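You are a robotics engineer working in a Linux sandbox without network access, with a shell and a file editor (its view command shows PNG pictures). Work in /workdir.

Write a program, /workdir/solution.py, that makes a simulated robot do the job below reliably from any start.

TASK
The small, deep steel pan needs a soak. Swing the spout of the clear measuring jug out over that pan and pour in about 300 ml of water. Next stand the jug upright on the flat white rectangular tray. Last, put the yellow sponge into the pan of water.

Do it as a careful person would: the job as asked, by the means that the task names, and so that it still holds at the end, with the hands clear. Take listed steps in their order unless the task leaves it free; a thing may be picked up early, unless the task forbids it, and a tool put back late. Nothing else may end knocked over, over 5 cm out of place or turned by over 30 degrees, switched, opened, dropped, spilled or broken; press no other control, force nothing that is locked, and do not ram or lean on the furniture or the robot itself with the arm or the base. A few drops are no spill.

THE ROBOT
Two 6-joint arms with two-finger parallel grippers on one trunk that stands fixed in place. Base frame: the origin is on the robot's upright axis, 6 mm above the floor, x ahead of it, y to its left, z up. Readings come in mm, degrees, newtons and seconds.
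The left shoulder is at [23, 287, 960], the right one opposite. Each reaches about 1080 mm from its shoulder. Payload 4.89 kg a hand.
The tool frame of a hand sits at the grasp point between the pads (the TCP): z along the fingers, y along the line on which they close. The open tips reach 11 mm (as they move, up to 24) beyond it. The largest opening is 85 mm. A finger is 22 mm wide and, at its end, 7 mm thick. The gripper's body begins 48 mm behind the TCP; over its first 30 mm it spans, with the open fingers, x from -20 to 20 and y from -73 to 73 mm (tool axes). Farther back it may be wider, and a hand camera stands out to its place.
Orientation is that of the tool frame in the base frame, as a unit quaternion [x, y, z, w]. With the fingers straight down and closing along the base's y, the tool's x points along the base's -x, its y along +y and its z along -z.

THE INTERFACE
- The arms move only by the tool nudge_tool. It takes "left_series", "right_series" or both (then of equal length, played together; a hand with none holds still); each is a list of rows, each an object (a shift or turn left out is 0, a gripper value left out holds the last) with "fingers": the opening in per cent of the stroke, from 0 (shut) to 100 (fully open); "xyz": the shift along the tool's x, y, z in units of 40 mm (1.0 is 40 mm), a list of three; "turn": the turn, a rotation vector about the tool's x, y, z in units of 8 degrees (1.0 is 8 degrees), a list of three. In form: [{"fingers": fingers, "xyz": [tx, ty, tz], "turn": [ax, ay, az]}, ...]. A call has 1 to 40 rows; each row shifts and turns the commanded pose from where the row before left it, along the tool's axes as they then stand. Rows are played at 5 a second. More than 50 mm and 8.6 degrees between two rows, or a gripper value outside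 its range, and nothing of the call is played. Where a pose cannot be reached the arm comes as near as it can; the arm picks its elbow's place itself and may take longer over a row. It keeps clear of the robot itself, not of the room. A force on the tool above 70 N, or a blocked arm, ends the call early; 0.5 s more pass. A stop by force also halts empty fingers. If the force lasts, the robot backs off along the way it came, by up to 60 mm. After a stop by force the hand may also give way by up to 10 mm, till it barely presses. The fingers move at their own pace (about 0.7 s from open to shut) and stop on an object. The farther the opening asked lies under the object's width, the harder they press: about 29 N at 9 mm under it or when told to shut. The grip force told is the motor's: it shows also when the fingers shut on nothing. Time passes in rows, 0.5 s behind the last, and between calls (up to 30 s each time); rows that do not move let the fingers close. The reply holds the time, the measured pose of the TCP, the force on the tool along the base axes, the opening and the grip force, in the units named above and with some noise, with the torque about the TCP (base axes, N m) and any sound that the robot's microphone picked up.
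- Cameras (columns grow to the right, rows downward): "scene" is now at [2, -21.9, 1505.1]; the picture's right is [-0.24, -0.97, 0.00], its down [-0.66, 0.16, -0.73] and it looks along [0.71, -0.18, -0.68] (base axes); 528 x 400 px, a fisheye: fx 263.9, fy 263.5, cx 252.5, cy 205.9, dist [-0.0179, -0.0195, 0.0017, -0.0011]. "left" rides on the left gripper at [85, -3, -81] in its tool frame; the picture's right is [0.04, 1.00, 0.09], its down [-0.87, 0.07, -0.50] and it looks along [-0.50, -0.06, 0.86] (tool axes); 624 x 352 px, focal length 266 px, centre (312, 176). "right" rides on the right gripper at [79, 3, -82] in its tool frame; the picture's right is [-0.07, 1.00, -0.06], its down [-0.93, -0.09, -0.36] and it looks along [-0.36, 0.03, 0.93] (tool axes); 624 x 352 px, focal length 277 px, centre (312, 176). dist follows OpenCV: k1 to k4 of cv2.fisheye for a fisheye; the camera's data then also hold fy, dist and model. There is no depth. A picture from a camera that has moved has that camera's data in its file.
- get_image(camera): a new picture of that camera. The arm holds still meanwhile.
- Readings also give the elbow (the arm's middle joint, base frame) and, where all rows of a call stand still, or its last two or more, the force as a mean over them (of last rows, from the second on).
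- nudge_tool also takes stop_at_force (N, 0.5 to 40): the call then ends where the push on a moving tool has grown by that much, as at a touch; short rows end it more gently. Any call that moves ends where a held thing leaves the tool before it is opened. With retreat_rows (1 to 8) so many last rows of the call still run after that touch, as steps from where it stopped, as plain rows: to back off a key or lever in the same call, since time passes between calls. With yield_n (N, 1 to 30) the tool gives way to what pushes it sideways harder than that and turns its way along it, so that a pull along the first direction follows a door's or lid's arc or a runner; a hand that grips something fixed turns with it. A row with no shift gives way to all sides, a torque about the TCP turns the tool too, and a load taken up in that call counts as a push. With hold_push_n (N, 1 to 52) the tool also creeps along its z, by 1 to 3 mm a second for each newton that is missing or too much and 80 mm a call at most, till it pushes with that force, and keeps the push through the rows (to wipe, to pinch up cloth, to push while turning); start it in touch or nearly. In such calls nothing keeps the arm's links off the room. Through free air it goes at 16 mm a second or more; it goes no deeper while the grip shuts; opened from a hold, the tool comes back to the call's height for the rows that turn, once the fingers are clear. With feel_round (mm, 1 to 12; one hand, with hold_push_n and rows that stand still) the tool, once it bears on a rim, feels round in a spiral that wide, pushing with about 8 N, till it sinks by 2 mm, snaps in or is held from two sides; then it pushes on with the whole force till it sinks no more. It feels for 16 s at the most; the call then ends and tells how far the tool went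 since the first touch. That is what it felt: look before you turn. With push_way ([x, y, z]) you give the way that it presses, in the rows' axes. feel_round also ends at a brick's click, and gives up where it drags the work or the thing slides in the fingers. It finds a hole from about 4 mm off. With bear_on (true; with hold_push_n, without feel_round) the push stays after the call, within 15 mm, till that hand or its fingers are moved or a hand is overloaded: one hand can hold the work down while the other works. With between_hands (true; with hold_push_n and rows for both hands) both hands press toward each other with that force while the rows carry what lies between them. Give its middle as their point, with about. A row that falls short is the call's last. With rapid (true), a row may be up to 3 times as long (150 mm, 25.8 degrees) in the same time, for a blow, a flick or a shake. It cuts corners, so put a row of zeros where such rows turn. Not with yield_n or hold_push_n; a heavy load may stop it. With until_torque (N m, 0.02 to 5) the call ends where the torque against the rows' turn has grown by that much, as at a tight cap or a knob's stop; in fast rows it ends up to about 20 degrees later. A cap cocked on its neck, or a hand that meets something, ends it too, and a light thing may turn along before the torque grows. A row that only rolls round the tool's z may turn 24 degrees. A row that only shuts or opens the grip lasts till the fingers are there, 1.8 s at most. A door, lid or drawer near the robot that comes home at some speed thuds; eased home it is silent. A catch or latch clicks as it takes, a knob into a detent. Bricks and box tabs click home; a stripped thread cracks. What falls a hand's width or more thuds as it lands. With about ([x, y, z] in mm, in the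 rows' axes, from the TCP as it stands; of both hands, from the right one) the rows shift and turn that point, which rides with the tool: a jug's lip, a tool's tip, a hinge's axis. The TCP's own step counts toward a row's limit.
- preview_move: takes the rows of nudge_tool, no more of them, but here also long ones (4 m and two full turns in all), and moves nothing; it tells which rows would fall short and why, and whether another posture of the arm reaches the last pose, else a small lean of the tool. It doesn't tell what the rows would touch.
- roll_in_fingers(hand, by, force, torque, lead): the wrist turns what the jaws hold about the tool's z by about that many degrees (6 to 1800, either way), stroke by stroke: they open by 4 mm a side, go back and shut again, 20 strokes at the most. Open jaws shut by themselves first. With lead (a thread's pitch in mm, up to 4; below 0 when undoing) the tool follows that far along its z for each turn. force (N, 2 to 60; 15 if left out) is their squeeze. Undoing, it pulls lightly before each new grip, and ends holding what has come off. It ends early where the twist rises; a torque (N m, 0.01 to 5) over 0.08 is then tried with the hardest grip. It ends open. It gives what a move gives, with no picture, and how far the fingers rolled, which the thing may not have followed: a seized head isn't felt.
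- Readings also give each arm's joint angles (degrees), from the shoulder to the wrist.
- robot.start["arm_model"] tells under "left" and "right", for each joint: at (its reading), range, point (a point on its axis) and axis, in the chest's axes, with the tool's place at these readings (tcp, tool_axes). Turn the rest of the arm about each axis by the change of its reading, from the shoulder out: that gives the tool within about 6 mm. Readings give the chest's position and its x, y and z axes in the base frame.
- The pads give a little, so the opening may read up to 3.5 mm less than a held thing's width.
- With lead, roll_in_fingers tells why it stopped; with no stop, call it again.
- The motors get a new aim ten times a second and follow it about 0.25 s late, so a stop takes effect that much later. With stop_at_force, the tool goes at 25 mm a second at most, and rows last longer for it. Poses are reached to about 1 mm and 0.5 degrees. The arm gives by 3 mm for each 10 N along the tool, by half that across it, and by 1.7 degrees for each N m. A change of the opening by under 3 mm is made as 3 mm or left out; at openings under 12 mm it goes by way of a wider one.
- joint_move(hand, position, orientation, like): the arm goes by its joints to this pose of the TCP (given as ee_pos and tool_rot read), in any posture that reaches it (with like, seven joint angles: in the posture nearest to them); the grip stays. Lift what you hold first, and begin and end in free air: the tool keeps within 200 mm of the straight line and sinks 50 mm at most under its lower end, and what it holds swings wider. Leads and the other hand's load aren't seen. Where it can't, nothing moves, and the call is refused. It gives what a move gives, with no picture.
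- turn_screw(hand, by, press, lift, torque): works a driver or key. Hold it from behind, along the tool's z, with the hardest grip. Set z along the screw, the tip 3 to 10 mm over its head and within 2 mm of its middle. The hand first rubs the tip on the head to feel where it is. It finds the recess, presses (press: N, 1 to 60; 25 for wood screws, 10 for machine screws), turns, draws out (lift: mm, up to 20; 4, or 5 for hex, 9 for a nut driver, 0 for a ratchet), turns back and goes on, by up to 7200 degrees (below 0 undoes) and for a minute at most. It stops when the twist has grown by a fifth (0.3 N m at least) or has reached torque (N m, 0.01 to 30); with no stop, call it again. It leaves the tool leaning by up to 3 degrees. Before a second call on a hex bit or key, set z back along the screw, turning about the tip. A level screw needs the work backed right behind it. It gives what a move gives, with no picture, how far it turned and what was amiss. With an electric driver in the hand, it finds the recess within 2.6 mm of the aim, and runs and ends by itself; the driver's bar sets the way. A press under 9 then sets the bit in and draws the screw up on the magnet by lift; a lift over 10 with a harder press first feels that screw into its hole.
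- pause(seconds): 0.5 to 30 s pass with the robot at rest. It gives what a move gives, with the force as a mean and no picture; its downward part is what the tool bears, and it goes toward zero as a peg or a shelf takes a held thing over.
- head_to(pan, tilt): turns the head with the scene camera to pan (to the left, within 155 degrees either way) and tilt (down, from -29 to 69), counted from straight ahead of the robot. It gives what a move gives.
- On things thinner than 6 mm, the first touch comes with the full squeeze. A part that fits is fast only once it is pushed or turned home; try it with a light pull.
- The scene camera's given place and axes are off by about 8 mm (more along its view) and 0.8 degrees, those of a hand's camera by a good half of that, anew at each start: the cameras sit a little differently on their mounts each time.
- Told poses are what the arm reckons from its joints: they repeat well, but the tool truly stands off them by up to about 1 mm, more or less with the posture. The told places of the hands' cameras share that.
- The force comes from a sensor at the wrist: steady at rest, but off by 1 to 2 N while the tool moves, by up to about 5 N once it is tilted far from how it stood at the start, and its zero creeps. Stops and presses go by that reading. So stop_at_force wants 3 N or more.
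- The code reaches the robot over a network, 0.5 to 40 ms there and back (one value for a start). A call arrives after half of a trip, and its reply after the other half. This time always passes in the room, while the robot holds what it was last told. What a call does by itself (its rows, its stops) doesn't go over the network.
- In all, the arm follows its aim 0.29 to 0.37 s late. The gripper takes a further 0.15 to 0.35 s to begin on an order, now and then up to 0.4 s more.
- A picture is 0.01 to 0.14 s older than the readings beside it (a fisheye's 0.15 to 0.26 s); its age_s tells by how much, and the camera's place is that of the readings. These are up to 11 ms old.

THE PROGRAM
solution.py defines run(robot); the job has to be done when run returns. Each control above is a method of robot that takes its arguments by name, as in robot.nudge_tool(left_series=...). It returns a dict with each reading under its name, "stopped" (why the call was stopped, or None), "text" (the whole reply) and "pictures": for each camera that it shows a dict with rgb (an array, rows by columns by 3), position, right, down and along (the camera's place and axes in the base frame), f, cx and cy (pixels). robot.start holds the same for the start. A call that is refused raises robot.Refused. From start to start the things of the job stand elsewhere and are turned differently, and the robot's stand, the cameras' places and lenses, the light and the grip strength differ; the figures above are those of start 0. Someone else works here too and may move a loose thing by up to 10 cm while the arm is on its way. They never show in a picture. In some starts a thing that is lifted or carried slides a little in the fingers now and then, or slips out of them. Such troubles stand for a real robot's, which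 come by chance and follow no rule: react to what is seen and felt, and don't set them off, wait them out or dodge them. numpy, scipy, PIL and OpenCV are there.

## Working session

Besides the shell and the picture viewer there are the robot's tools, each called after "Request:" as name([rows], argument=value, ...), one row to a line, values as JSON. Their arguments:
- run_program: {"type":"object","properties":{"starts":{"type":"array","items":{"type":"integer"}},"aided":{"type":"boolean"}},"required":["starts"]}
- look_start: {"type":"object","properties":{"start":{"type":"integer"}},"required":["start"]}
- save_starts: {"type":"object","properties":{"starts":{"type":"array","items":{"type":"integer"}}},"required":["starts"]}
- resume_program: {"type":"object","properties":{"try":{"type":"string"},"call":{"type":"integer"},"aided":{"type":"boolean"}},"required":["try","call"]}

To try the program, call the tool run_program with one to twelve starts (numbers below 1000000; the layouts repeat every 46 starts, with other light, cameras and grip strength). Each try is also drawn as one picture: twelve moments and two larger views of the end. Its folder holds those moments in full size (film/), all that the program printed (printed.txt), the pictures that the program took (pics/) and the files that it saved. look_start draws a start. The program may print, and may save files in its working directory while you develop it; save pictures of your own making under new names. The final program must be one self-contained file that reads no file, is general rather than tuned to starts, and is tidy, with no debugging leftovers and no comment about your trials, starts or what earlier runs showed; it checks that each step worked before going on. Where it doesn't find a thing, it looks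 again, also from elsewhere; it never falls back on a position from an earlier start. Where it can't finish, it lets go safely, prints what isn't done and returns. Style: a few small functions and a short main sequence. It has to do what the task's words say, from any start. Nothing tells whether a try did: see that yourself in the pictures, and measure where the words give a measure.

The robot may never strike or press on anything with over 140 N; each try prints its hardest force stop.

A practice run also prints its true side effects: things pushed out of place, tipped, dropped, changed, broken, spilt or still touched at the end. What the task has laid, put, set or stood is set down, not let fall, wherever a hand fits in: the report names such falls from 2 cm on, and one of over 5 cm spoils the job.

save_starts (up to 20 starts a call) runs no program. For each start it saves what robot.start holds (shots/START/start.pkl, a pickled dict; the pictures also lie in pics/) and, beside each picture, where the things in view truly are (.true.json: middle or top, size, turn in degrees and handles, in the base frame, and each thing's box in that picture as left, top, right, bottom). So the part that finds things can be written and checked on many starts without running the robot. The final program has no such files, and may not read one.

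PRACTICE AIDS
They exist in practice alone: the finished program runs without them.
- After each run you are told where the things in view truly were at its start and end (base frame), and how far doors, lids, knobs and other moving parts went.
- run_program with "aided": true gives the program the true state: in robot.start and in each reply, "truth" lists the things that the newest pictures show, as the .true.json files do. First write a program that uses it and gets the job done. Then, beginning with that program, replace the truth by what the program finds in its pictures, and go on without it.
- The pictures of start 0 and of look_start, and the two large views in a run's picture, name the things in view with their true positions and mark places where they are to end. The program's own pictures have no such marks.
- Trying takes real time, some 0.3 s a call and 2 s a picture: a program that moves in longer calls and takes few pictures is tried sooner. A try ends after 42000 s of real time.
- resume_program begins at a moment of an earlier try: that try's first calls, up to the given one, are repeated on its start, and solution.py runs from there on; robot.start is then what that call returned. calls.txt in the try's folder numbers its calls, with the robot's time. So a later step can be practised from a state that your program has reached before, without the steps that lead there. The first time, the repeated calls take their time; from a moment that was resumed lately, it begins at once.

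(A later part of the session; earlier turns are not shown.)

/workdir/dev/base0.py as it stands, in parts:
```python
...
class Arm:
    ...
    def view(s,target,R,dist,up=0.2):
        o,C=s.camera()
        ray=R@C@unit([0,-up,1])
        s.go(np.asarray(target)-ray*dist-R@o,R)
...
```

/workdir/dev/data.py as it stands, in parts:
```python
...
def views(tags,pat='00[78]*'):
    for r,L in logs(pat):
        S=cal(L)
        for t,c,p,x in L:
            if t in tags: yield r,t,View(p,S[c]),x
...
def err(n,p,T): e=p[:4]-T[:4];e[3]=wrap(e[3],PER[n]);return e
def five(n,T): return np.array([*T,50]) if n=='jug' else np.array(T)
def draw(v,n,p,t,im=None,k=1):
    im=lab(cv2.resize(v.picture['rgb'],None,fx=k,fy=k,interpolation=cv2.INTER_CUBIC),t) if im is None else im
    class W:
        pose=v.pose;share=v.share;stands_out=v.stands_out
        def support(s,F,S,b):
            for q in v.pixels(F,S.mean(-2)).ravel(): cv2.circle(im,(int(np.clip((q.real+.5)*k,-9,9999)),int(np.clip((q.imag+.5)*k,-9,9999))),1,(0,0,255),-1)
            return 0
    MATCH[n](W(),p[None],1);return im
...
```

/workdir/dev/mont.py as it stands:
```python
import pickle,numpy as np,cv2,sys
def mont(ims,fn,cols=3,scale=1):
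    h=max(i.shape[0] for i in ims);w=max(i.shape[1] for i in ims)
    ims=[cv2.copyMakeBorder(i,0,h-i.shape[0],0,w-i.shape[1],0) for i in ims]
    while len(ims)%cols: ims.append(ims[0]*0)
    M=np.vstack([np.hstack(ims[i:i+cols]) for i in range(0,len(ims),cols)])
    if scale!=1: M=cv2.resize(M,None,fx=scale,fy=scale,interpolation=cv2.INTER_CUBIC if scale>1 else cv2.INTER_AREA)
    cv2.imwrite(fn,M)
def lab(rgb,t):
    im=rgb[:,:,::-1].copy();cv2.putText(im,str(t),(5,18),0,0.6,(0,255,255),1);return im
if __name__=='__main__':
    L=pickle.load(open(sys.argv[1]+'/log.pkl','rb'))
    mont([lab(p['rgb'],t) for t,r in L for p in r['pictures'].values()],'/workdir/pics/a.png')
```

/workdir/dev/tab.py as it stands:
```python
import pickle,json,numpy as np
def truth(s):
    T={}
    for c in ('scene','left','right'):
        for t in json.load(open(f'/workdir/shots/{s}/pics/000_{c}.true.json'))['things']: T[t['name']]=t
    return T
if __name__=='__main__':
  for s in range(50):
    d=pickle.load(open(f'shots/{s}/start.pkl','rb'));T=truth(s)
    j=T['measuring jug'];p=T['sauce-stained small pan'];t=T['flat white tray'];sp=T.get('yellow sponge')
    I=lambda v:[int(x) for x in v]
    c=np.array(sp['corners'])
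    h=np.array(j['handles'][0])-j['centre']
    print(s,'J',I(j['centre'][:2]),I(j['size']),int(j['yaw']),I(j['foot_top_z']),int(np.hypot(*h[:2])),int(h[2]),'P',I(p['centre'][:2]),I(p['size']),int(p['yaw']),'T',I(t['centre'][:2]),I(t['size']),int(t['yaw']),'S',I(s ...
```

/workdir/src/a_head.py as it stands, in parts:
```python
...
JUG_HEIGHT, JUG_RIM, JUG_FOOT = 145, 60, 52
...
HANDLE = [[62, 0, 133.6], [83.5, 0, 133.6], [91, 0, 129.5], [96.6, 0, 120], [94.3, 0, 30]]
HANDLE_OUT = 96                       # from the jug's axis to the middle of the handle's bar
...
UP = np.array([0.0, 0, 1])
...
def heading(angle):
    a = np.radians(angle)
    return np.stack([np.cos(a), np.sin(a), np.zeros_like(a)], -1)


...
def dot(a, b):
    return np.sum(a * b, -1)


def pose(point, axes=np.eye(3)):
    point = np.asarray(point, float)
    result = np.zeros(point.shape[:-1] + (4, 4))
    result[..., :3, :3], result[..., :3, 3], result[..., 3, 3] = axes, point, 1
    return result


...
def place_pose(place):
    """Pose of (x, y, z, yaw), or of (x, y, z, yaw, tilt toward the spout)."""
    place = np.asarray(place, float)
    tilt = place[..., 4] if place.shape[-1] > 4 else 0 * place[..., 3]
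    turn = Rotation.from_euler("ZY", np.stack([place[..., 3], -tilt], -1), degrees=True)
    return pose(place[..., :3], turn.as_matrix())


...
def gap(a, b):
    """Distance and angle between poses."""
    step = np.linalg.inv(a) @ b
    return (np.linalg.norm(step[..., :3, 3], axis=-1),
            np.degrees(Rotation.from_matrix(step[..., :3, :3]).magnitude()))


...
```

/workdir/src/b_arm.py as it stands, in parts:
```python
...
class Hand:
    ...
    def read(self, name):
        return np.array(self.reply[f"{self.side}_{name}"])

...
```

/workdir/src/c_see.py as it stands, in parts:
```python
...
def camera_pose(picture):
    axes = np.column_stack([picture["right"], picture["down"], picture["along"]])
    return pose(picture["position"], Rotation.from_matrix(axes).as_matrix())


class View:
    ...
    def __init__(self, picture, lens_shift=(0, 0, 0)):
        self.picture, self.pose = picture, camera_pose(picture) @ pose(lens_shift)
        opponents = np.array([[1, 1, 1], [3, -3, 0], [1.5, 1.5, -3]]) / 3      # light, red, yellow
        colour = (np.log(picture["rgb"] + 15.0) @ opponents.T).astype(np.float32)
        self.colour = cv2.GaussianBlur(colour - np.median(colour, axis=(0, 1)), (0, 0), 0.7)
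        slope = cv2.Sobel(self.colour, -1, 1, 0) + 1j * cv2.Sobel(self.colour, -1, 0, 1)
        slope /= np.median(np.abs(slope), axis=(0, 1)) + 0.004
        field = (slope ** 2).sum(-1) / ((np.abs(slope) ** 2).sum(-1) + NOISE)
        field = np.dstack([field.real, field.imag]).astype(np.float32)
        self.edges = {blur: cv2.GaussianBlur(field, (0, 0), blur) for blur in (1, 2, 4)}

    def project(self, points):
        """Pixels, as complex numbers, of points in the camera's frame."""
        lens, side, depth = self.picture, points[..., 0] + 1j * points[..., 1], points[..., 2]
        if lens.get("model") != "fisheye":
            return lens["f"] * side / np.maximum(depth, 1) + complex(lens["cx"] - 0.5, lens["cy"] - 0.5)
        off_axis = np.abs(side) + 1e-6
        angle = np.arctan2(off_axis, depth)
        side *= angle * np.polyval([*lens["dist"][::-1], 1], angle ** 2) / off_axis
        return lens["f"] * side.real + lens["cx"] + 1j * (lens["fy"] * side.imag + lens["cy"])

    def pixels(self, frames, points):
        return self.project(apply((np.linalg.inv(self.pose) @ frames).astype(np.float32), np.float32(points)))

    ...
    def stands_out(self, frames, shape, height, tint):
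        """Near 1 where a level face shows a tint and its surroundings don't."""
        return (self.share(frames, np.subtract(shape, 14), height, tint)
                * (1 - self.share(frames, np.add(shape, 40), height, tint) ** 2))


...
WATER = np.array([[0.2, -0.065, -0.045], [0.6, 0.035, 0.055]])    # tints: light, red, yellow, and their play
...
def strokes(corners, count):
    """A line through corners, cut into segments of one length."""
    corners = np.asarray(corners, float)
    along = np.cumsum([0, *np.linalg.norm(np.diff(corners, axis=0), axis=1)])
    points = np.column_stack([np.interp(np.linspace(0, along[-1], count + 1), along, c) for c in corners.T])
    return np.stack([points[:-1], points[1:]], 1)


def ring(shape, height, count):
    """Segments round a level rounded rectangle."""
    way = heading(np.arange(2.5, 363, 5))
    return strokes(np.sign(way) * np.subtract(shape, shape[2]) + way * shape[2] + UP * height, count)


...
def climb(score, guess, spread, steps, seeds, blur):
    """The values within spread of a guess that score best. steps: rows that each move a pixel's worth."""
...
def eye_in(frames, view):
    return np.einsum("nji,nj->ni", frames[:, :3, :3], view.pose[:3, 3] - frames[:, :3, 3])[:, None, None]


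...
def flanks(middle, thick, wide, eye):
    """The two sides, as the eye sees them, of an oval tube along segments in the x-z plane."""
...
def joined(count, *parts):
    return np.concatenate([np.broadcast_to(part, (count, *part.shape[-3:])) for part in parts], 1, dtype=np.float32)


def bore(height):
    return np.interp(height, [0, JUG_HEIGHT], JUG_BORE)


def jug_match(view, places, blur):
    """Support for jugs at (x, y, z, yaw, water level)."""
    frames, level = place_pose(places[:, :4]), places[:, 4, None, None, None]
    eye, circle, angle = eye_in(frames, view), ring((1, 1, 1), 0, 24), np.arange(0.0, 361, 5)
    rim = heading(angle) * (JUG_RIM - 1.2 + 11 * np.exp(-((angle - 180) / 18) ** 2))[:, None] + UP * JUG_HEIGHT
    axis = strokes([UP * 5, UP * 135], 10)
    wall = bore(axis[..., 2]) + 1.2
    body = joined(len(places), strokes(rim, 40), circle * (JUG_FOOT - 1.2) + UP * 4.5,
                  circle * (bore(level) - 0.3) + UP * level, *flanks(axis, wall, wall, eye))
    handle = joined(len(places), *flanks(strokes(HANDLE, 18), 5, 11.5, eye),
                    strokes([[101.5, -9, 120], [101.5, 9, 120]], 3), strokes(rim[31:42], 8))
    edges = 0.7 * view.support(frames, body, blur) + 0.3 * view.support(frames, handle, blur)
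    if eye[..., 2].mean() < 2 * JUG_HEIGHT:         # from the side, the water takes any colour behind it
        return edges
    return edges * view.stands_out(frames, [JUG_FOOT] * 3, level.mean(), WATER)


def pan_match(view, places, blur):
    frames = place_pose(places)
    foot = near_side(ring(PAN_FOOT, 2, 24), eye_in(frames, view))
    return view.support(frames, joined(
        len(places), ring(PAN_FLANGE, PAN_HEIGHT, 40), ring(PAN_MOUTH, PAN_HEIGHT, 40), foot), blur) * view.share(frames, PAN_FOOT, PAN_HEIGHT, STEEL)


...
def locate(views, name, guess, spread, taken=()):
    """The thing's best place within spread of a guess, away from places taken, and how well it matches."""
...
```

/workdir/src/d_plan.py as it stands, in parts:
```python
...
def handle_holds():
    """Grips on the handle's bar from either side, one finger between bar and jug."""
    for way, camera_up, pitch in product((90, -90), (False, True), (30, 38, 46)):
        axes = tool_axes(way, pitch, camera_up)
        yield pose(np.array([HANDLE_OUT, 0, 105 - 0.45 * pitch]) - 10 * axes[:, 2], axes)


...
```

View /workdir/pics/a.png

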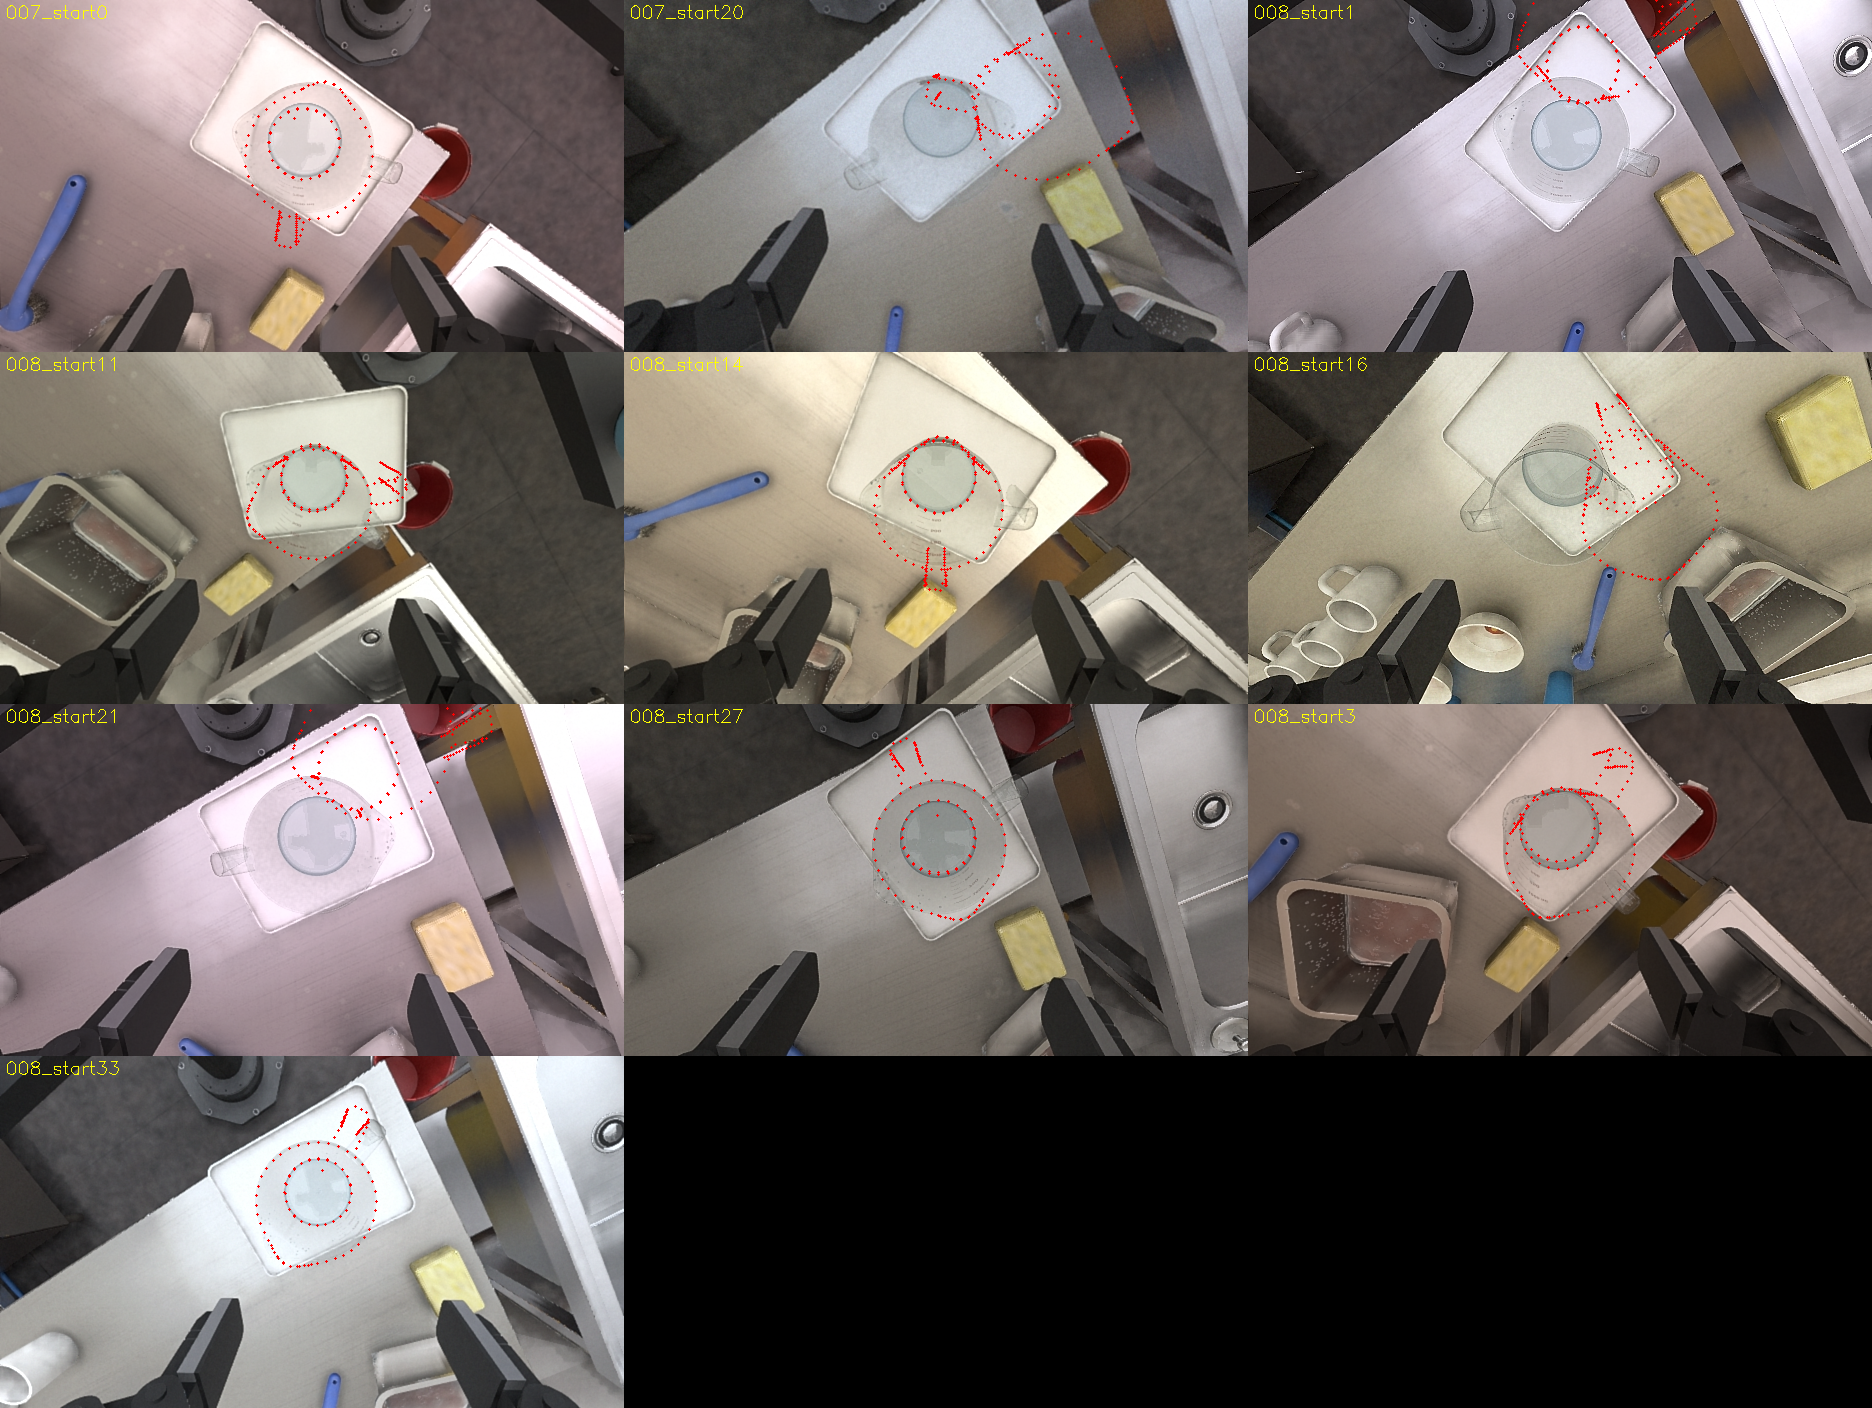

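```bash
cd /workdir && python3 - <<'E'
s=open('src/c_see.py').read()
s=s.replace("""    if eye[..., 2].mean() < 2 * JUG_HEIGHT:         # from the side, the water takes any colour behind it
        return edges
    return edges * view.stands_out(frames, [JUG_FOOT] * 3, level.mean(), WATER)
""","""    return edges * view.stands_out(frames, [JUG_FOOT] * 3, level.mean(), WATER) if view.fisheye else edges
""")
s=s.replace("""        self.picture, self.pose = picture, camera_pose(picture) @ pose(lens_shift)
""","""        self.picture, self.pose = picture, camera_pose(picture) @ pose(lens_shift)
        self.fisheye = picture.get("model") == "fisheye"
""").replace("""        if lens.get("model") != "fisheye":""","""        if not self.fisheye:""")
open('src/c_see.py','w').write(s)
E
cd dev; cat > t13.py <<'E'
from data import *
E={};ims=[]
for r,t,v,x in views(('jugtop','jugtop2')):
  for k in range(3):
    n='jug';T=x['T'][n];g=five(n,T)+0.;g[:2]+=np.random.uniform(-50,50,2);g[2]=x['T']['pan'][2]+2;g[3]=np.random.uniform(0,360)
    t0=time.time();q,s1=locate([v],n,g,[110,110,3,180,42]);q[4]=50;q[2]=g[2];p,s=locate([v],n,q,[12,12,3,180,42]);E.setdefault(t,[]).append([*np.abs(err(n,p,T)),s*100,time.time()-t0])
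    if np.abs(err(n,p,T)).max()>6: print(r,t,err(n,p,T),s,s1,locate([v],n,five(n,T),[8,8,3,5,42])[1]);ims.append(draw(v,n,p,r))
    if k==0: E.setdefault('false',[]).append([0,0,0,0,locate([v],n,g,[150,150,3,180,42],[T])[1]*100,0])
for t,e in E.items(): print(t,len(e),np.median(e,0),np.max(e,0),np.min(e,0)[4].round())
if ims: mont(ims,'../pics/a.png')
E
python3 t13.py
```

```text
007_start20 jugtop2 [   0.8   -2.9    1.  -134.2] 0.340116411447525 0.34061920642852783 0.34455636143684387Traceback (most recent call last):
  File "/workdir/dev/t13.py", line 7, in <module>
    if np.abs(err(n,p,T)).max()>6: print(r,t,err(n,p,T),s,s1,locate([v],n,five(n,T),[8,8,3,5,42])[1]);ims.append(draw(v,n,p,r))
                                                                                                                 ~~~~^^^^^^^^^
  File "/workdir/dev/data.py", line 38, in draw
    MATCH[n](W(),p[None],1);return im
    ~~~~~~~~^^^^^^^^^^^^^^^
  File "<string>", line 156, in jug_match
AttributeError: 'W' object has no attribute 'fisheye'
```

```bash
cd /workdir/dev && sed -i 's/pose=v.pose;share/fisheye=v.fisheye;pose=v.pose;share/' data.py && python3 t13.py
```

```text
007_start20 jugtop2 [   0.8   -2.8    1.  -134.2] 0.3401486575603485 0.340765118598938 0.34455636143684387
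007_start20 jugtop2 [   0.9   -2.8    1.  -134.2] 0.340033620595932 0.34060919284820557 0.34455636143684387
007_start20 jugtop2 [   0.8   -2.8    1.  -134.2] 0.3401884436607361 0.340671569108963 0.34455636143684387
008_start11 jugtop2 [-0.3  3.3 -0.7 47.9] 0.4191480576992035 0.4286242425441742 0.42862024903297424
008_start11 jugtop2 [-0.2  3.5 -1.  47.6] 0.4190994203090668 0.42862576246261597 0.42862024903297424
008_start27 jugtop2 [-0.3  0.7  1.  68.7] 0.43954670429229736 0.43962016701698303 0.4432852566242218
008_start27 jugtop2 [-0.3  0.7  1.  68.9] 0.4395739734172821 0.4397149384021759 0.4432852566242218
008_start27 jugtop2 [-0.2  0.7  1.  68.8] 0.43960124254226685 0.4395599067211151 0.4432852566242218
jugtop 90 [ 1.6  1.3  1.   0.3 52.7  1. ] [ 3.2  4.   2.6  1.7 70.7  1.2] 38.0
false 45 [ 0.   0.   0.   0.  22.3  0. ] [ 0.   0.   0.   0.  32.2  0. ] 15.0
jugtop2 45 [ 0.7  1.6  1.   0.5 44.2  1. ] [  1.9   5.4   1.  134.2  58.5   1.1] 34.0
```

```bash
cd /workdir && python3 - <<'E'
s=open('src/c_see.py').read()
a=s.index('def jug_match');b=s.index('def pan_match')
s=s[:a]+'''def jug_support(view, frames, level, blur):
    """Support for jugs at these poses, filled to these levels."""
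    eye, circle, angle = eye_in(frames, view), ring((1, 1, 1), 0, 24), np.arange(0.0, 361, 5)
    rim = heading(angle) * (JUG_RIM - 1.2 + 11 * np.exp(-((angle - 180) / 18) ** 2))[:, None] + UP * JUG_HEIGHT
    axis, level = strokes([UP * 5, UP * 135], 10), level[:, None, None, None]
    wall = bore(axis[..., 2]) + 1.2
    surface = level - bore(level) * dot(circle, (frames[:, 2, :3] / frames[:, 2, 2:3])[:, None, None])[..., None]
    body = joined(len(frames), strokes(rim, 40), circle * (JUG_FOOT - 1.2) + UP * 4.5,
                  circle * (bore(surface) - 0.3) + UP * surface, *flanks(axis, wall, wall, eye))
    handle = joined(len(frames), *flanks(strokes(HANDLE, 18), 5, 11.5, eye),
                    strokes([[101.5, -9, 120], [101.5, 9, 120]], 3), strokes(rim[31:42], 8))
    return 0.7 * view.support(frames, body, blur) + 0.3 * view.support(frames, handle, blur)


def jug_match(view, places, blur):
    """The fifth value of these places is the water level."""
    frames, level = place_pose(places[:, :4]), places[:, 4]
    tinted = view.stands_out(frames, [JUG_FOOT] * 3, level.mean(), WATER) if view.fisheye else 1
    return tinted * jug_support(view, frames, level, blur)


'''+s[b:]
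open('src/c_see.py','w').write(s)
E
cd dev; cat > t14.py <<'E'
from data import *
exec(open('../src/d_plan.py').read())
G={}
for r,t,v,x in views(('shut','up','ready','after','overtray','low','back','pre','jugtop','jugtop2')): G.setdefault(r,{})[t]=(v,x)
def held(v,J):
    piv=pose([HANDLE_OUT,0,90])
    F=lambda p:J@piv@pose(p[:,:3],Rotation.from_rotvec(p[:,3:4]*[1,0,0],degrees=True).as_matrix())@np.linalg.inv(piv)
    p,s=climb(lambda p,b:jug_support(v,F(p),p[:,4],b),np.array([0,0,-10,0,45.]),np.array([4,14,14,9,38]),np.diag([.4,.6,.4,.3,.4]),12000,4)
    return p,s,F(p[None])
ims=[]
for r,g in G.items():
    x=g['shut'][1];side=list(x['pictures'])[0]
    hold=min(handle_holds(),key=lambda h:sum(gap(place_pose(x['T']['jug'])@h,x['tool'][side])))
    a,_=locate([g['jugtop'][0],g['pre'][0]],'jug',np.array([*g['pre'][1]['T']['jug'],65]),[10,10,5,8,30])
    b,_=locate([g['jugtop2'][0],g['back'][0]],'jug',np.array([*g['back'][1]['T']['jug'],30]),[20,20,5,12,22])
    print(r,'up' if hold[2,0]>0 else 'dn',a[4].round(1),b[4].round(1))
    for t in ('up','ready','after','overtray','low'):
        if t not in g: continue
        v,x=g[t];J=x['tool'][side]@np.linalg.inv(hold);p,s,F=held(v,J)
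        print('   ',t,p,round(s,2),'dl',(p[4]-(a if t in('up','ready') else b)[4]).round(1),'centre err',(np.linalg.inv(F[0])@[*x['raw']['measuring jug']['centre'],1])[:3]-[16.5,0,72.5])
        if t=='after':
            im=lab(v.picture['rgb'].copy(),r)
            class W:
                pose=v.pose
                def support(s,F,S,b):
                    for q in v.pixels(F,S.mean(-2)).ravel(): cv2.circle(im,(int(np.clip(q.real+.5,-9,9999)),int(np.clip(q.imag+.5,-9,9999))),1,(0,0,255),-1)
                    return 0
            jug_support(W(),F,p[4:],1);ims.append(im)
mont(ims,'../pics/a.png')
E
python3 t14.py
```

```text
007_start0 dn 65.9 27.5
    up [  0.4  -8.9 -10.2  -5.8  68.5] 0.26 dl 2.6 centre err [-0.6  5.7  5.4]
    ready [ 1.1 -3.6 -9.8 -0.2 66.7] 0.26 dl 0.8 centre err [-1.7  2.1  1.7]
    after [  1.1  -6.3 -16.1  -5.4  23.8] 0.24 dl -3.7 centre err [-1.1  3.9  4.2]
    overtray [ 0.5 -8.4  3.8 -3.3  7. ] 0.28 dl -20.5 centre err [ -1.    7.3 -15.6]
    low [  1.   -4.8 -10.7  -3.6  24.1] 0.26 dl -3.3 centre err [-2.5  2.8 -0.4]
007_start20 dn 57.6 14.6
    up [ 0.6  6.  -3.2  8.  53.3] 0.21 dl -4.4 centre err [-1.5 -6.4 -0.7]
    ready [  0.5  12.9 -10.1  -4.7  59.7] 0.23 dl 2.1 centre err [-1.8 -9.8  4.9]
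    after [ 1.3  6.4 -2.9  3.7 22.6] 0.21 dl 8.0 centre err [-2.1 -5.  -0.2]
    overtray [0.3 9.4 0.6 1.  7. ] 0.23 dl -7.6 centre err [-1.5 -7.1 -4. ]
    low [ 0.1  8.3 -1.9  5.8  9.6] 0.2 dl -5.0 centre err [-0.8 -7.7 -1.3]
007_start22 dn 54.4 12.0
    up [ 0.2  8.5 -9.   2.  56.4] 0.27 dl 1.9 centre err [-0.6 -5.5  4.7]
    ready [  0.6   6.6 -15.4  -6.6  65.5] 0.27 dl 11.0 centre err [-1.  -2.2 10.2]
    after [ 1.2  8.4 -3.4  1.   9.6] 0.25 dl -2.4 centre err [-1.  -5.  -0.8]
    overtray [ 0.9  5.  -6.2  4.3 12.7] 0.29 dl 0.7 centre err [-1.  -2.6  2.7]
    low [ 0.4 13.1  0.9 -3.   7.5] 0.28 dl -4.6 centre err [-1.6 -8.1 -5.3]
008_start1 dn 60.9 25.4
    up [  1.   -6.3 -10.9  -4.8  63.1] 0.28 dl 2.3 centre err [-1.5  2.8  4.8]
    ready [  1.7  -8.1 -10.1  -3.6  62.6] 0.3 dl 1.8 centre err [-2.   3.3  4.8]
    after [ 1.  -9.5 -7.2 -1.2 23.2] 0.3 dl -2.1 centre err [-1.9  3.6  3.8]
    overtray [ 1.8 -0.7 -4.4 -8.9 20.9] 0.3 dl -4.5 centre err [-2.6 -3.  -1. ]
    low [  0.8 -10.7  -8.   -0.2  24.8] 0.29 dl -0.6 centre err [-1.5  3.5  3.3]
008_start11 dn 52.7 18.7
    up [  0.5 -11.7  -9.   -3.7  53.4] 0.3 dl 0.7 centre err [-0.8  4.1  4. ]
    ready [  0.2 -12.6  -8.6  -2.2  52.4] 0.31 dl -0.3 centre err [-0.8  5.   3. ]
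    after [ 0.2 -8.  -5.2 -5.1 16.9] 0.29 dl -1.8 centre err [-0.   1.3  1. ]
    overtray [ 0.6 -7.2 -5.4 -6.  15.9] 0.33 dl -2.8 centre err [-0.8  0.4  1.1]
    low [ -0.  -13.   -7.3  -1.2  17.5] 0.33 dl -1.2 centre err [-0.4  4.7  1.9]
008_start13 up 64.8 34.6
    up [  0.3 -13.5 -13.3   6.9  47. ] 0.16 dl -17.8 centre err [ 0.1 -1.7 -2.1]
    ready [  0.1 -14.  -23.6   3.3  65.7] 0.18 dl 1.0 centre err [0.2 1.3 1.8]
    after [  0.4 -13.1 -24.    4.8  34.9] 0.19 dl 0.4 centre err [-0.   0.3  1.9]
    overtray [  0.5 -12.4   4.    2.5   7. ] 0.2 dl -27.6 centre err [  0.   -0.6 -26. ]
    low [ -0.5 -10.  -24.    4.5  33.3] 0.22 dl -1.3 centre err [ 0.4 -1.8  3.3]
008_start14 dn 57.4 19.5
    up [ 0.8 -5.6 -8.5  1.5 59.5] 0.25 dl 2.1 centre err [-0.5 -0.1  2.8]
    ready [ 0.8 -9.1 -7.6  4.2 59.1] 0.23 dl 1.7 centre err [-1.9  2.2  2.4]
    after [  0.5 -11.3  -1.4  -3.8  12.8] 0.25 dl -6.7 centre err [-1.6  7.4 -2.2]
    overtray [ 0.9 -6.9 -3.7 -6.2 14.9] 0.25 dl -4.6 centre err [-1.5  2.9  0. ]
    low [ 0.8 -6.5 -3.4 -5.1 17.2] 0.27 dl -2.3 centre err [-1.7  2.2  0. ]
008_start16 dn 65.2 32.7
    up [  0.5   9.3 -10.1   6.   70.8] 0.21 dl 5.6 centre err [-2.4 -5.8  6.7]
    ready [ 0.5 10.3  0.3 -6.6 56.2] 0.18 dl -9.0 centre err [-3.2 -3.  -7.8]
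    after [ 0.4 14.   2.9 -5.6 22.5] 0.2 dl -10.2 centre err [ -3.4  -6.8 -10. ]
    overtray [  1.3   6.1 -16.3   6.3  34.4] 0.22 dl 1.7 centre err [-3.4 -3.1  4.1]
    low [  1.3   4.7 -13.9   2.8  34.5] 0.2 dl 1.8 centre err [-2.6 -1.1  1.6]
008_start21 dn 61.8 25.8
    up [-0.1  9.6 -9.1 -6.1 65.1] 0.24 dl 3.3 centre err [ 0.8 -5.7  3.5]
    ready [-0.5  5.2 -8.7  1.2 64. ] 0.28 dl 2.1 centre err [ 0.4 -2.6  3.6]
    after [-0.7  7.7 -8.1 -2.8 28.3] 0.27 dl 2.6 centre err [ 0.9 -3.9  2.7]
    overtray [-0.2  6.7 -8.5  2.  26.7] 0.25 dl 1.0 centre err [-0.1 -4.5  3.3]
    low [ 0.2  6.3 -7.6  1.  25.8] 0.26 dl 0.0 centre err [ 0.1 -3.2  3. ]
008_start27 dn 65.6 31.7
    up [  0.6  -7.2 -10.4  -6.6  70.5] 0.19 dl 4.9 centre err [-0.7  5.   6.2]
    ready [  0.3  -8.3 -10.2  -4.9  67.4] 0.21 dl 1.8 centre err [0.3 5.2 5.3]
    after [  0.6 -14.   -3.1   6.3  29. ] 0.22 dl -2.7 centre err [-0.9  7.9 -2.8]
    overtray [  0.9  -3.5 -23.3  -0.8  50.1] 0.2 dl 18.4 centre err [-0.9 -0.8 19. ]
    low [  1.   -4.1 -20.1  -3.6  46.7] 0.21 dl 15.0 centre err [-1.1  0.1 15.6]
008_start3 dn 65.1 38.0
    up [ -1.8 -14.   -9.6   1.7  71.7] 0.17 dl 6.6 centre err [  4.5   5.5 -12. ]
    ready [  2.4 -10.5 -21.5  -9.   61.2] 0.24 dl -3.9 centre err [-1.7  3.6  3. ]
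    after [  1.1  -7.4 -11.7  -1.2  35.3] 0.28 dl -2.8 centre err [-0.8 -3.9 -4.3]
    overtray [  0.9  -5.8 -22.2  -9.   37.4] 0.27 dl -0.7 centre err [-0.4 -4.3  2.2]
    low [  0.8 -14.  -20.2   0.5  37.3] 0.3 dl -0.7 centre err [-0.3  1.   1.9]
008_start33 dn 58.2 16.2
    up [  0.3 -12.2  -9.8  -3.8  29.1] 0.26 dl -29.1 centre err [-0.3  1.1 -2.2]
    ready [  0.8 -14.  -16.2  -0.3  63.7] 0.34 dl 5.5 centre err [-0.8  2.7  4.4]
    after [  0.3 -10.3 -11.5  -2.2  14.7] 0.32 dl -1.5 centre err [-0.4 -0.1 -2.4]
    overtray [  0.1  -9.6 -11.2  -2.1  14.3] 0.31 dl -1.9 centre err [-0.5 -0.4 -3.4]
    low [  0.6 -14.   -2.3  -0.3  82.9] 0.33 dl 66.7 centre err [ -0.2   3.5 -12.2]
008_start42 dn 65.0 30.0
    up [  0.3  13.9 -17.1  -3.5  74.1] 0.18 dl 9.0 centre err [-0.6 -7.6  7.8]
    ready [ 1.3  6.  -9.9  6.6 66. ] 0.18 dl 0.9 centre err [-2.8 -1.6  1.5]
    after [-0.4 14.  -2.   4.  21.1] 0.19 dl -9.0 centre err [-1.2 -9.  -4.8]
    overtray [-0.  12.4  4.   8.5 11.8] 0.2 dl -18.3 centre err [ -0.9  -9.7 -10.4]
    low [  0.2  12.9 -10.5   2.7  31.3] 0.19 dl 1.2 centre err [-0.9 -7.   3.3]
008_start6 dn 52.9 20.2
    up [ 0.5 13.7 -7.7 -0.  54.6] 0.27 dl 1.8 centre err [-1.1 -4.7  2.4]
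    ready [ 0.7 13.1 -8.1  0.2 54.4] 0.28 dl 1.6 centre err [-1.  -4.1  3.4]
    after [-0.1  7.5 -4.7  4.1 18.3] 0.27 dl -2.0 centre err [-0.5 -0.2  0.2]
    overtray [ 0.3 13.7  0.4 -0.5 13.2] 0.27 dl -7.0 centre err [-0.6 -4.8 -5.3]
    low [ 0.8 11.  -5.1 -0.6 21. ] 0.27 dl 0.8 centre err [-0.6 -2.2  0. ]
008_start9 dn 62.0 26.3
    up [-0.5 -8.7 -8.2 -0.2 65.4] 0.22 dl 3.5 centre err [-0.1  4.2  3.7]
    ready [  1.4  -3.7 -14.9  -5.9  63.6] 0.23 dl 1.6 centre err [-1.2  1.3  2.6]
    after [  0.6  -4.9 -18.1  -2.2  24.7] 0.23 dl -1.6 centre err [-1.1  1.7 -1.8]
    overtray [  0.9  -5.1 -10.6  -2.5  16. ] 0.25 dl -10.3 centre err [-1.2  3.3 -9.6]
    low [-0.2 -9.5 -0.4 -3.8 76.1] 0.24 dl 49.8 centre err [ -0.5   8.9 -18.8]
```

View /workdir/pics/a.png

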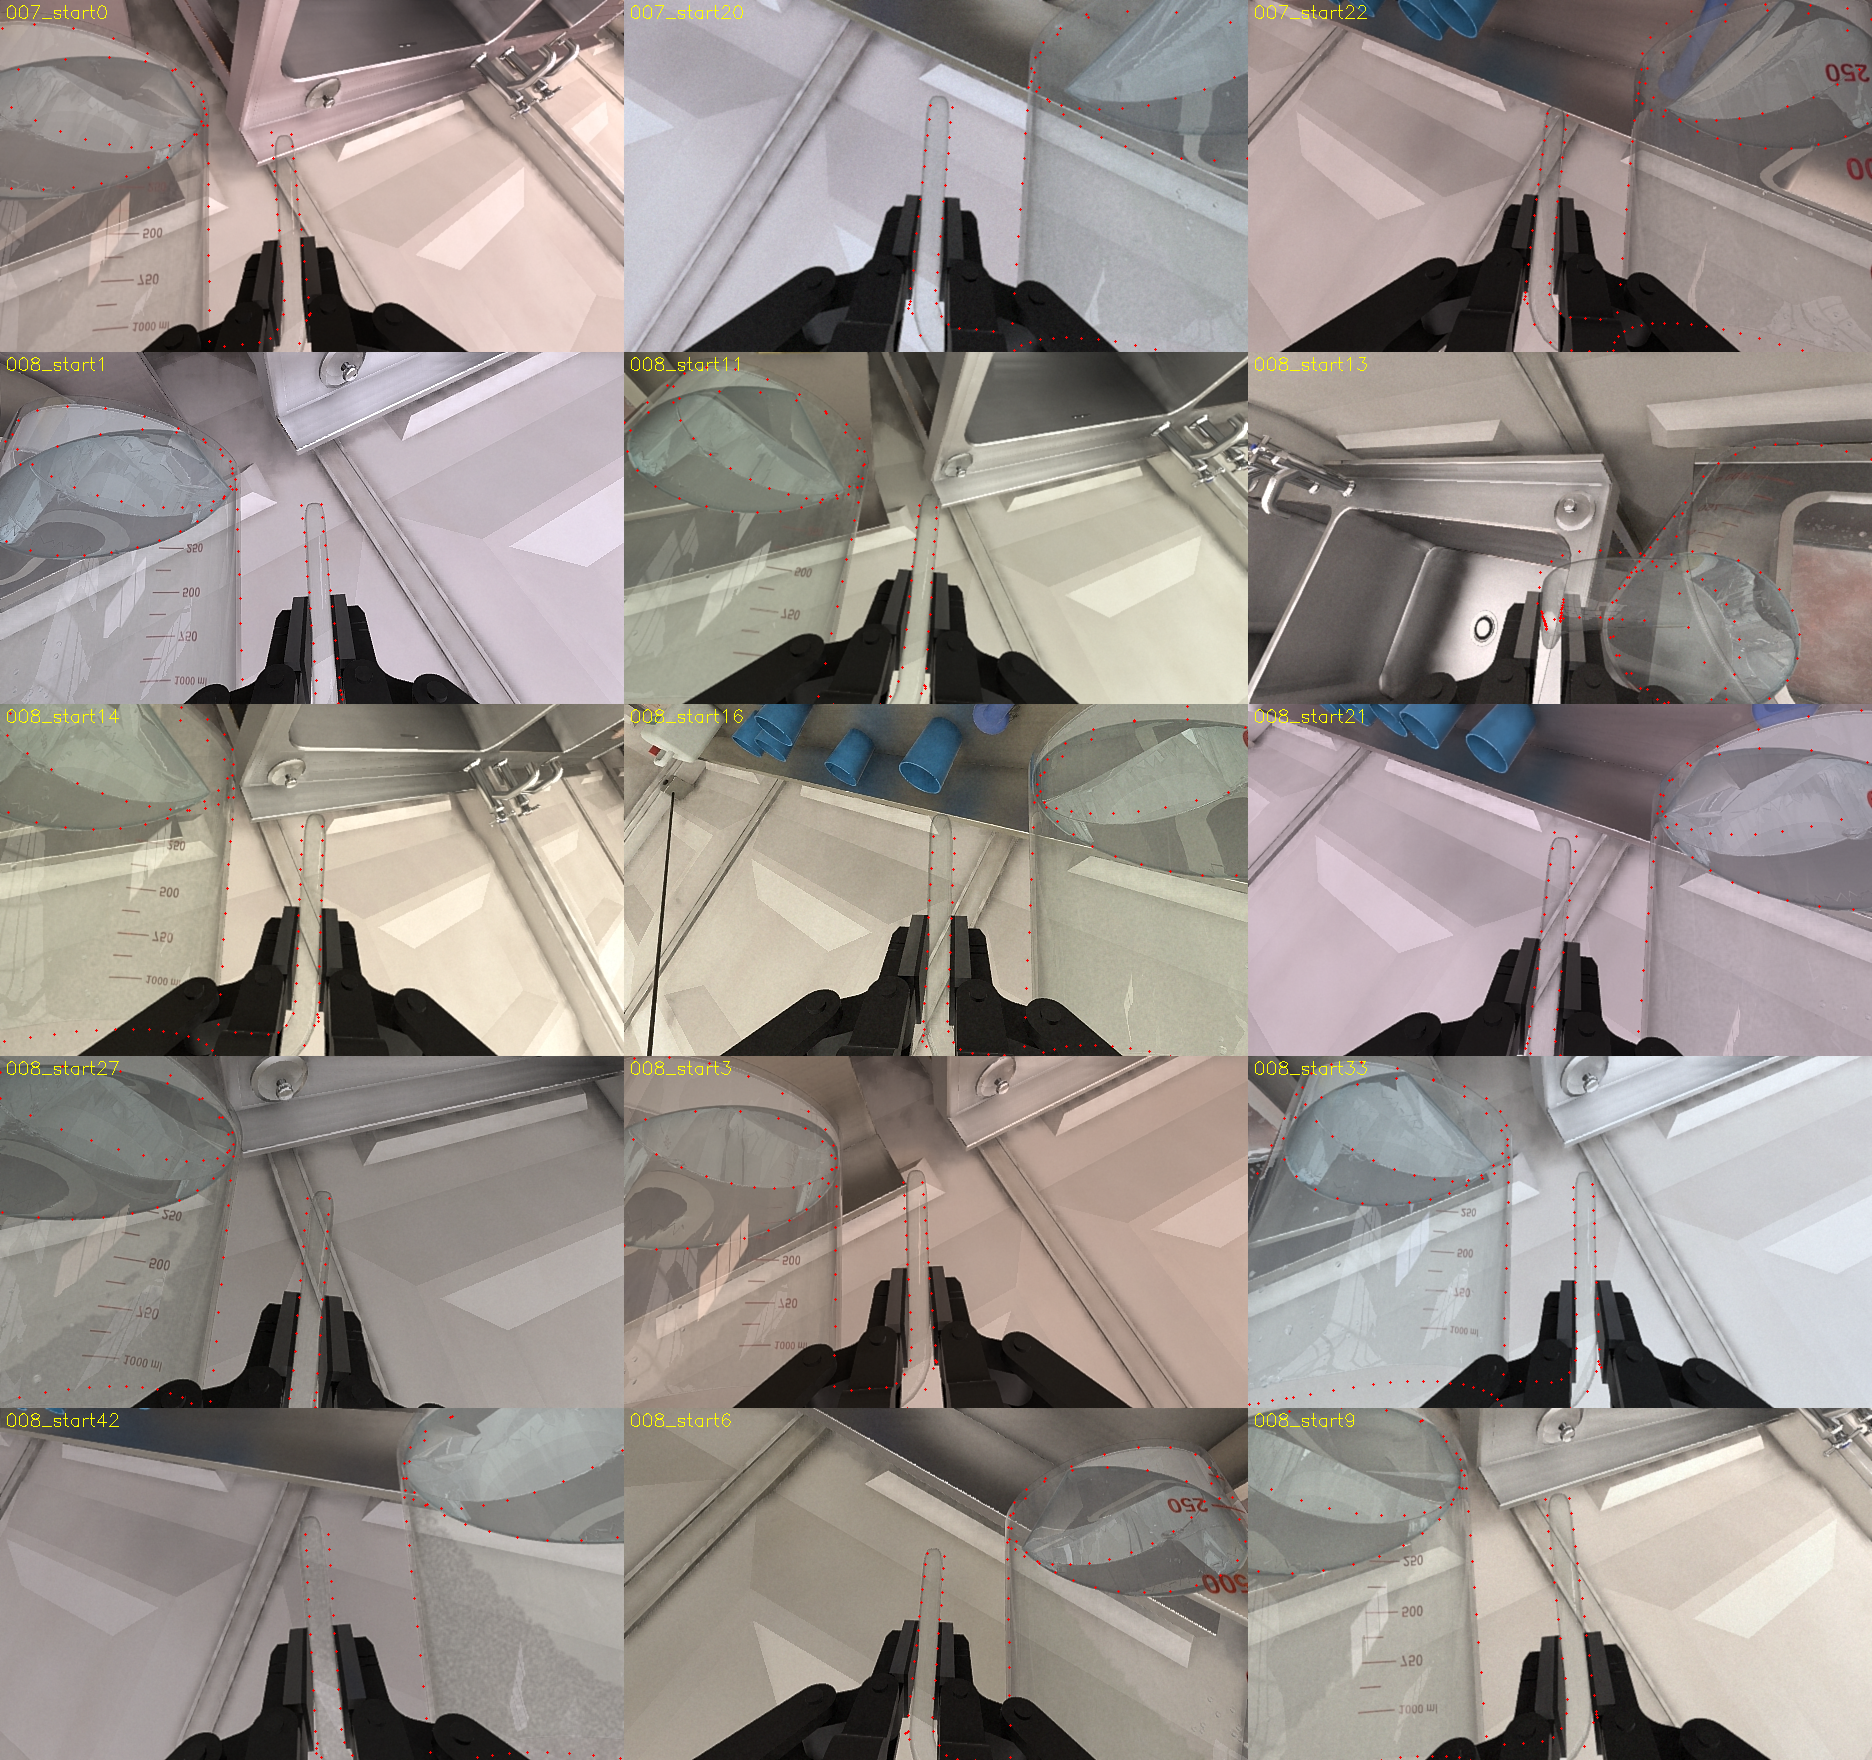

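```bash
cd /workdir && python3 - <<'E'
s=open('src/c_see.py').read()
a=s.index('def jug_support');b=s.index('def pan_match')
s=s[:a]+'''def jug_match(view, places, blur):
    """The fifth value of these places is the water level."""
    frames, level = place_pose(places[:, :4]), places[:, 4, None, None, None]
    eye, circle, angle = eye_in(frames, view), ring((1, 1, 1), 0, 24), np.arange(0.0, 361, 5)
    rim = heading(angle) * (JUG_RIM - 1.2 + 11 * np.exp(-((angle - 180) / 18) ** 2))[:, None] + UP * JUG_HEIGHT
    axis = strokes([UP * 5, UP * 135], 10)
    wall = bore(axis[..., 2]) + 1.2
    body = joined(len(places), strokes(rim, 40), circle * (JUG_FOOT - 1.2) + UP * 4.5,
                  circle * (bore(level) - 0.3) + UP * level, *flanks(axis, wall, wall, eye))
    handle = joined(len(places), *flanks(strokes(HANDLE, 18), 5, 11.5, eye),
                    strokes([[101.5, -9, 120], [101.5, 9, 120]], 3), strokes(rim[31:42], 8))
    tinted = view.stands_out(frames, [JUG_FOOT] * 3, level.mean(), WATER) if view.fisheye else 1
    return tinted * (0.7 * view.support(frames, body, blur) + 0.3 * view.support(frames, handle, blur))


'''+s[b:]
open('src/c_see.py','w').write(s)
E
cd dev; python3 t9.py; cat > t15.py <<'E'
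from data import *
ims=[]
for r,t,v,x in views(('jugtop',)):
    T=x['T']['jug'];taken=[T];im=None;o=[]
    for k in range(3):
        p,s=locate([v],'mug',T,[380,380,0,0],taken);taken.append(p);im=draw(v,'mug',p,r,im);o.append((round(s,2),int(np.linalg.norm(p[:2]-T[:2]))))
    print(r,o,[int(np.linalg.norm(p[:2]-T[:2]-19*heading(p[3])[:2])) for k,p in x['T'].items() if 'mug' in k]);ims.append(im)
mont(ims[:24],'../pics/a.png',4,.75)
E
python3 t15.py
```

```text
007_start0 ('671', '65.2', '301') 65.9 27.5 27.1 0.46 0.4 V0 495 empty 176 poured 325 tilt off -1.1
007_start20 ('574', '72.1', '345') 57.6 14.6 14.6 0.29 0.25 V0 423 empty 151 poured 356 tilt off -1.0
007_start22 ('570', '72.4', '327') 54.4 12.0 14.3 0.39 0.34 V0 396 empty 174 poured 349 tilt off 0.6
008_start1 ('627', '66.4', '332') 60.9 25.4 23.3 0.42 0.44 V0 451 empty 176 poured 298 tilt off -1.3
008_start11 ('575', '70.1', '297') 52.7 18.7 17.9 0.4 0.43 V0 381 empty 194 poured 281 tilt off -1.4
008_start13 ('698', '61.3', '258') 64.8 34.6 34.3 0.35 0.33 V0 485 empty 213 poured 257 tilt off -0.4
008_start14 ('581', '69.7', '302') 57.4 19.5 18.0 0.39 0.34 V0 421 empty 160 poured 315 tilt off -1.5
008_start16 ('688', '62.0', '259') 65.2 32.7 33.0 0.34 0.31 V0 489 empty 199 poured 276 tilt off -0.3
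008_start21 ('640', '65.5', '299') 61.8 25.8 26.0 0.46 0.37 V0 459 empty 181 poured 303 tilt off -0.6
008_start27 ('678', '62.7', '258') 65.6 31.7 31.9 0.35 0.33 V0 492 empty 186 poured 287 tilt off -0.5
008_start3 ('719', '59.8', '203') 65.1 38.0 38.1 0.44 0.46 V0 488 empty 231 poured 231 tilt off -0.3
008_start33 ('574', '70.1', '345') 58.2 16.2 17.8 0.4 0.35 V0 428 empty 146 poured 348 tilt off 0.0
008_start42 ('673', '63.0', '317') 65.0 30.0 28.3 0.3 0.24 V0 488 empty 185 poured 296 tilt off -0.1
008_start6 ('599', '68.4', '295') 52.9 20.2 20.9 0.42 0.33 V0 382 empty 217 poured 270 tilt off -0.6
008_start9 ('651', '64.6', '296') 62.0 26.3 27.1 0.32 0.27 V0 461 empty 190 poured 300 tilt off 0.1
[(40, 687), (44, 609), (48, 522), (52, 426), (56, 332), (60, 247), (64, 172), (68, 109), (72, 58), (76, 21), (80, 2), (84, 0)]
007_start0 [(np.float64(0.82), 235), (np.float64(0.43), 382), (np.float64(0.37), 264)] [235]
007_start0 [(np.float64(0.84), 235), (np.float64(0.44), 381), (np.float64(0.37), 266)] [235]
007_start20 [(np.float64(0.79), 212), (np.float64(0.61), 317), (np.float64(0.43), 374)] [316]
007_start20 [(np.float64(0.72), 205), (np.float64(0.7), 310), (np.float64(0.34), 212)] [203]
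007_start22 [(np.float64(0.51), 422), (np.float64(0.44), 351), (np.float64(0.35), 255)] [275]
007_start22 [(np.float64(0.76), 506), (np.float64(0.4), 255), (np.float64(0.71), 418)] [275]
008_start1 [(np.float64(0.78), 268), (np.float64(0.46), 381), (np.float64(0.36), 289)] [270]
008_start1 [(np.float64(0.64), 264), (np.float64(0.37), 193), (np.float64(0.35), 297)] [270]
008_start11 [(np.float64(0.56), 320), (np.float64(0.4), 151), (np.float64(0.38), 332)] [335]
008_start11 [(np.float64(0.46), 322), (np.float64(0.4), 149), (np.float64(0.37), 334)] [335]
008_start13 [(np.float64(0.58), 266), (np.float64(0.34), 392), (np.float64(0.3), 260)] [269]
008_start13 [(np.float64(0.65), 267), (np.float64(0.34), 391), (np.float64(0.32), 274)] [269]
008_start14 [(np.float64(0.8), 191), (np.float64(0.44), 302), (np.float64(0.43), 282)] [193]
008_start14 [(np.float64(0.77), 191), (np.float64(0.49), 303), (np.float64(0.42), 286)] [193]
008_start16 [(np.float64(0.81), 190), (np.float64(0.62), 334), (np.float64(0.43), 321)] [336]
008_start16 [(np.float64(0.76), 190), (np.float64(0.36), 382), (np.float64(0.34), 174)] [189]
008_start21 [(np.float64(0.8), 200), (np.float64(0.56), 259), (np.float64(0.48), 354)] [355]
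008_start21 [(np.float64(0.86), 199), (np.float64(0.41), 392), (np.float64(0.39), 249)] [355]
008_start27 [(np.float64(0.81), 130), (np.float64(0.39), 253), (np.float64(0.39), 335)] [352]
008_start27 [(np.float64(0.79), 134), (np.float64(0.75), 362), (np.float64(0.36), 214)] [129]
008_start3 [(np.float64(0.82), 276), (np.float64(0.82), 172), (np.float64(0.41), 299)] [274]
008_start3 [(np.float64(0.84), 276), (np.float64(0.82), 172), (np.float64(0.42), 260)] [274]
008_start33 [(np.float64(0.8), 209), (np.float64(0.38), 289), (np.float64(0.31), 387)] [210]
008_start33 [(np.float64(0.76), 215), (np.float64(0.39), 295), (np.float64(0.39), 242)] [210]
008_start42 [(np.float64(0.79), 249), (np.float64(0.51), 371), (np.float64(0.39), 310)] [247]
008_start42 [(np.float64(0.72), 263), (np.float64(0.37), 316), (np.float64(0.38), 265)] [445]
008_start6 [(np.float64(0.81), 192), (np.float64(0.73), 315), (np.float64(0.4), 229)] [322]
008_start6 [(np.float64(0.79), 192), (np.float64(0.78), 316), (np.float64(0.35), 231)] [322]
008_start9 [(np.float64(0.79), 261), (np.float64(0.33), 384), (np.float64(0.31), 276)] [338]
008_start9 [(np.float64(0.78), 261), (np.float64(0.33), 384), (np.float64(0.29), 260)] [338]
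```

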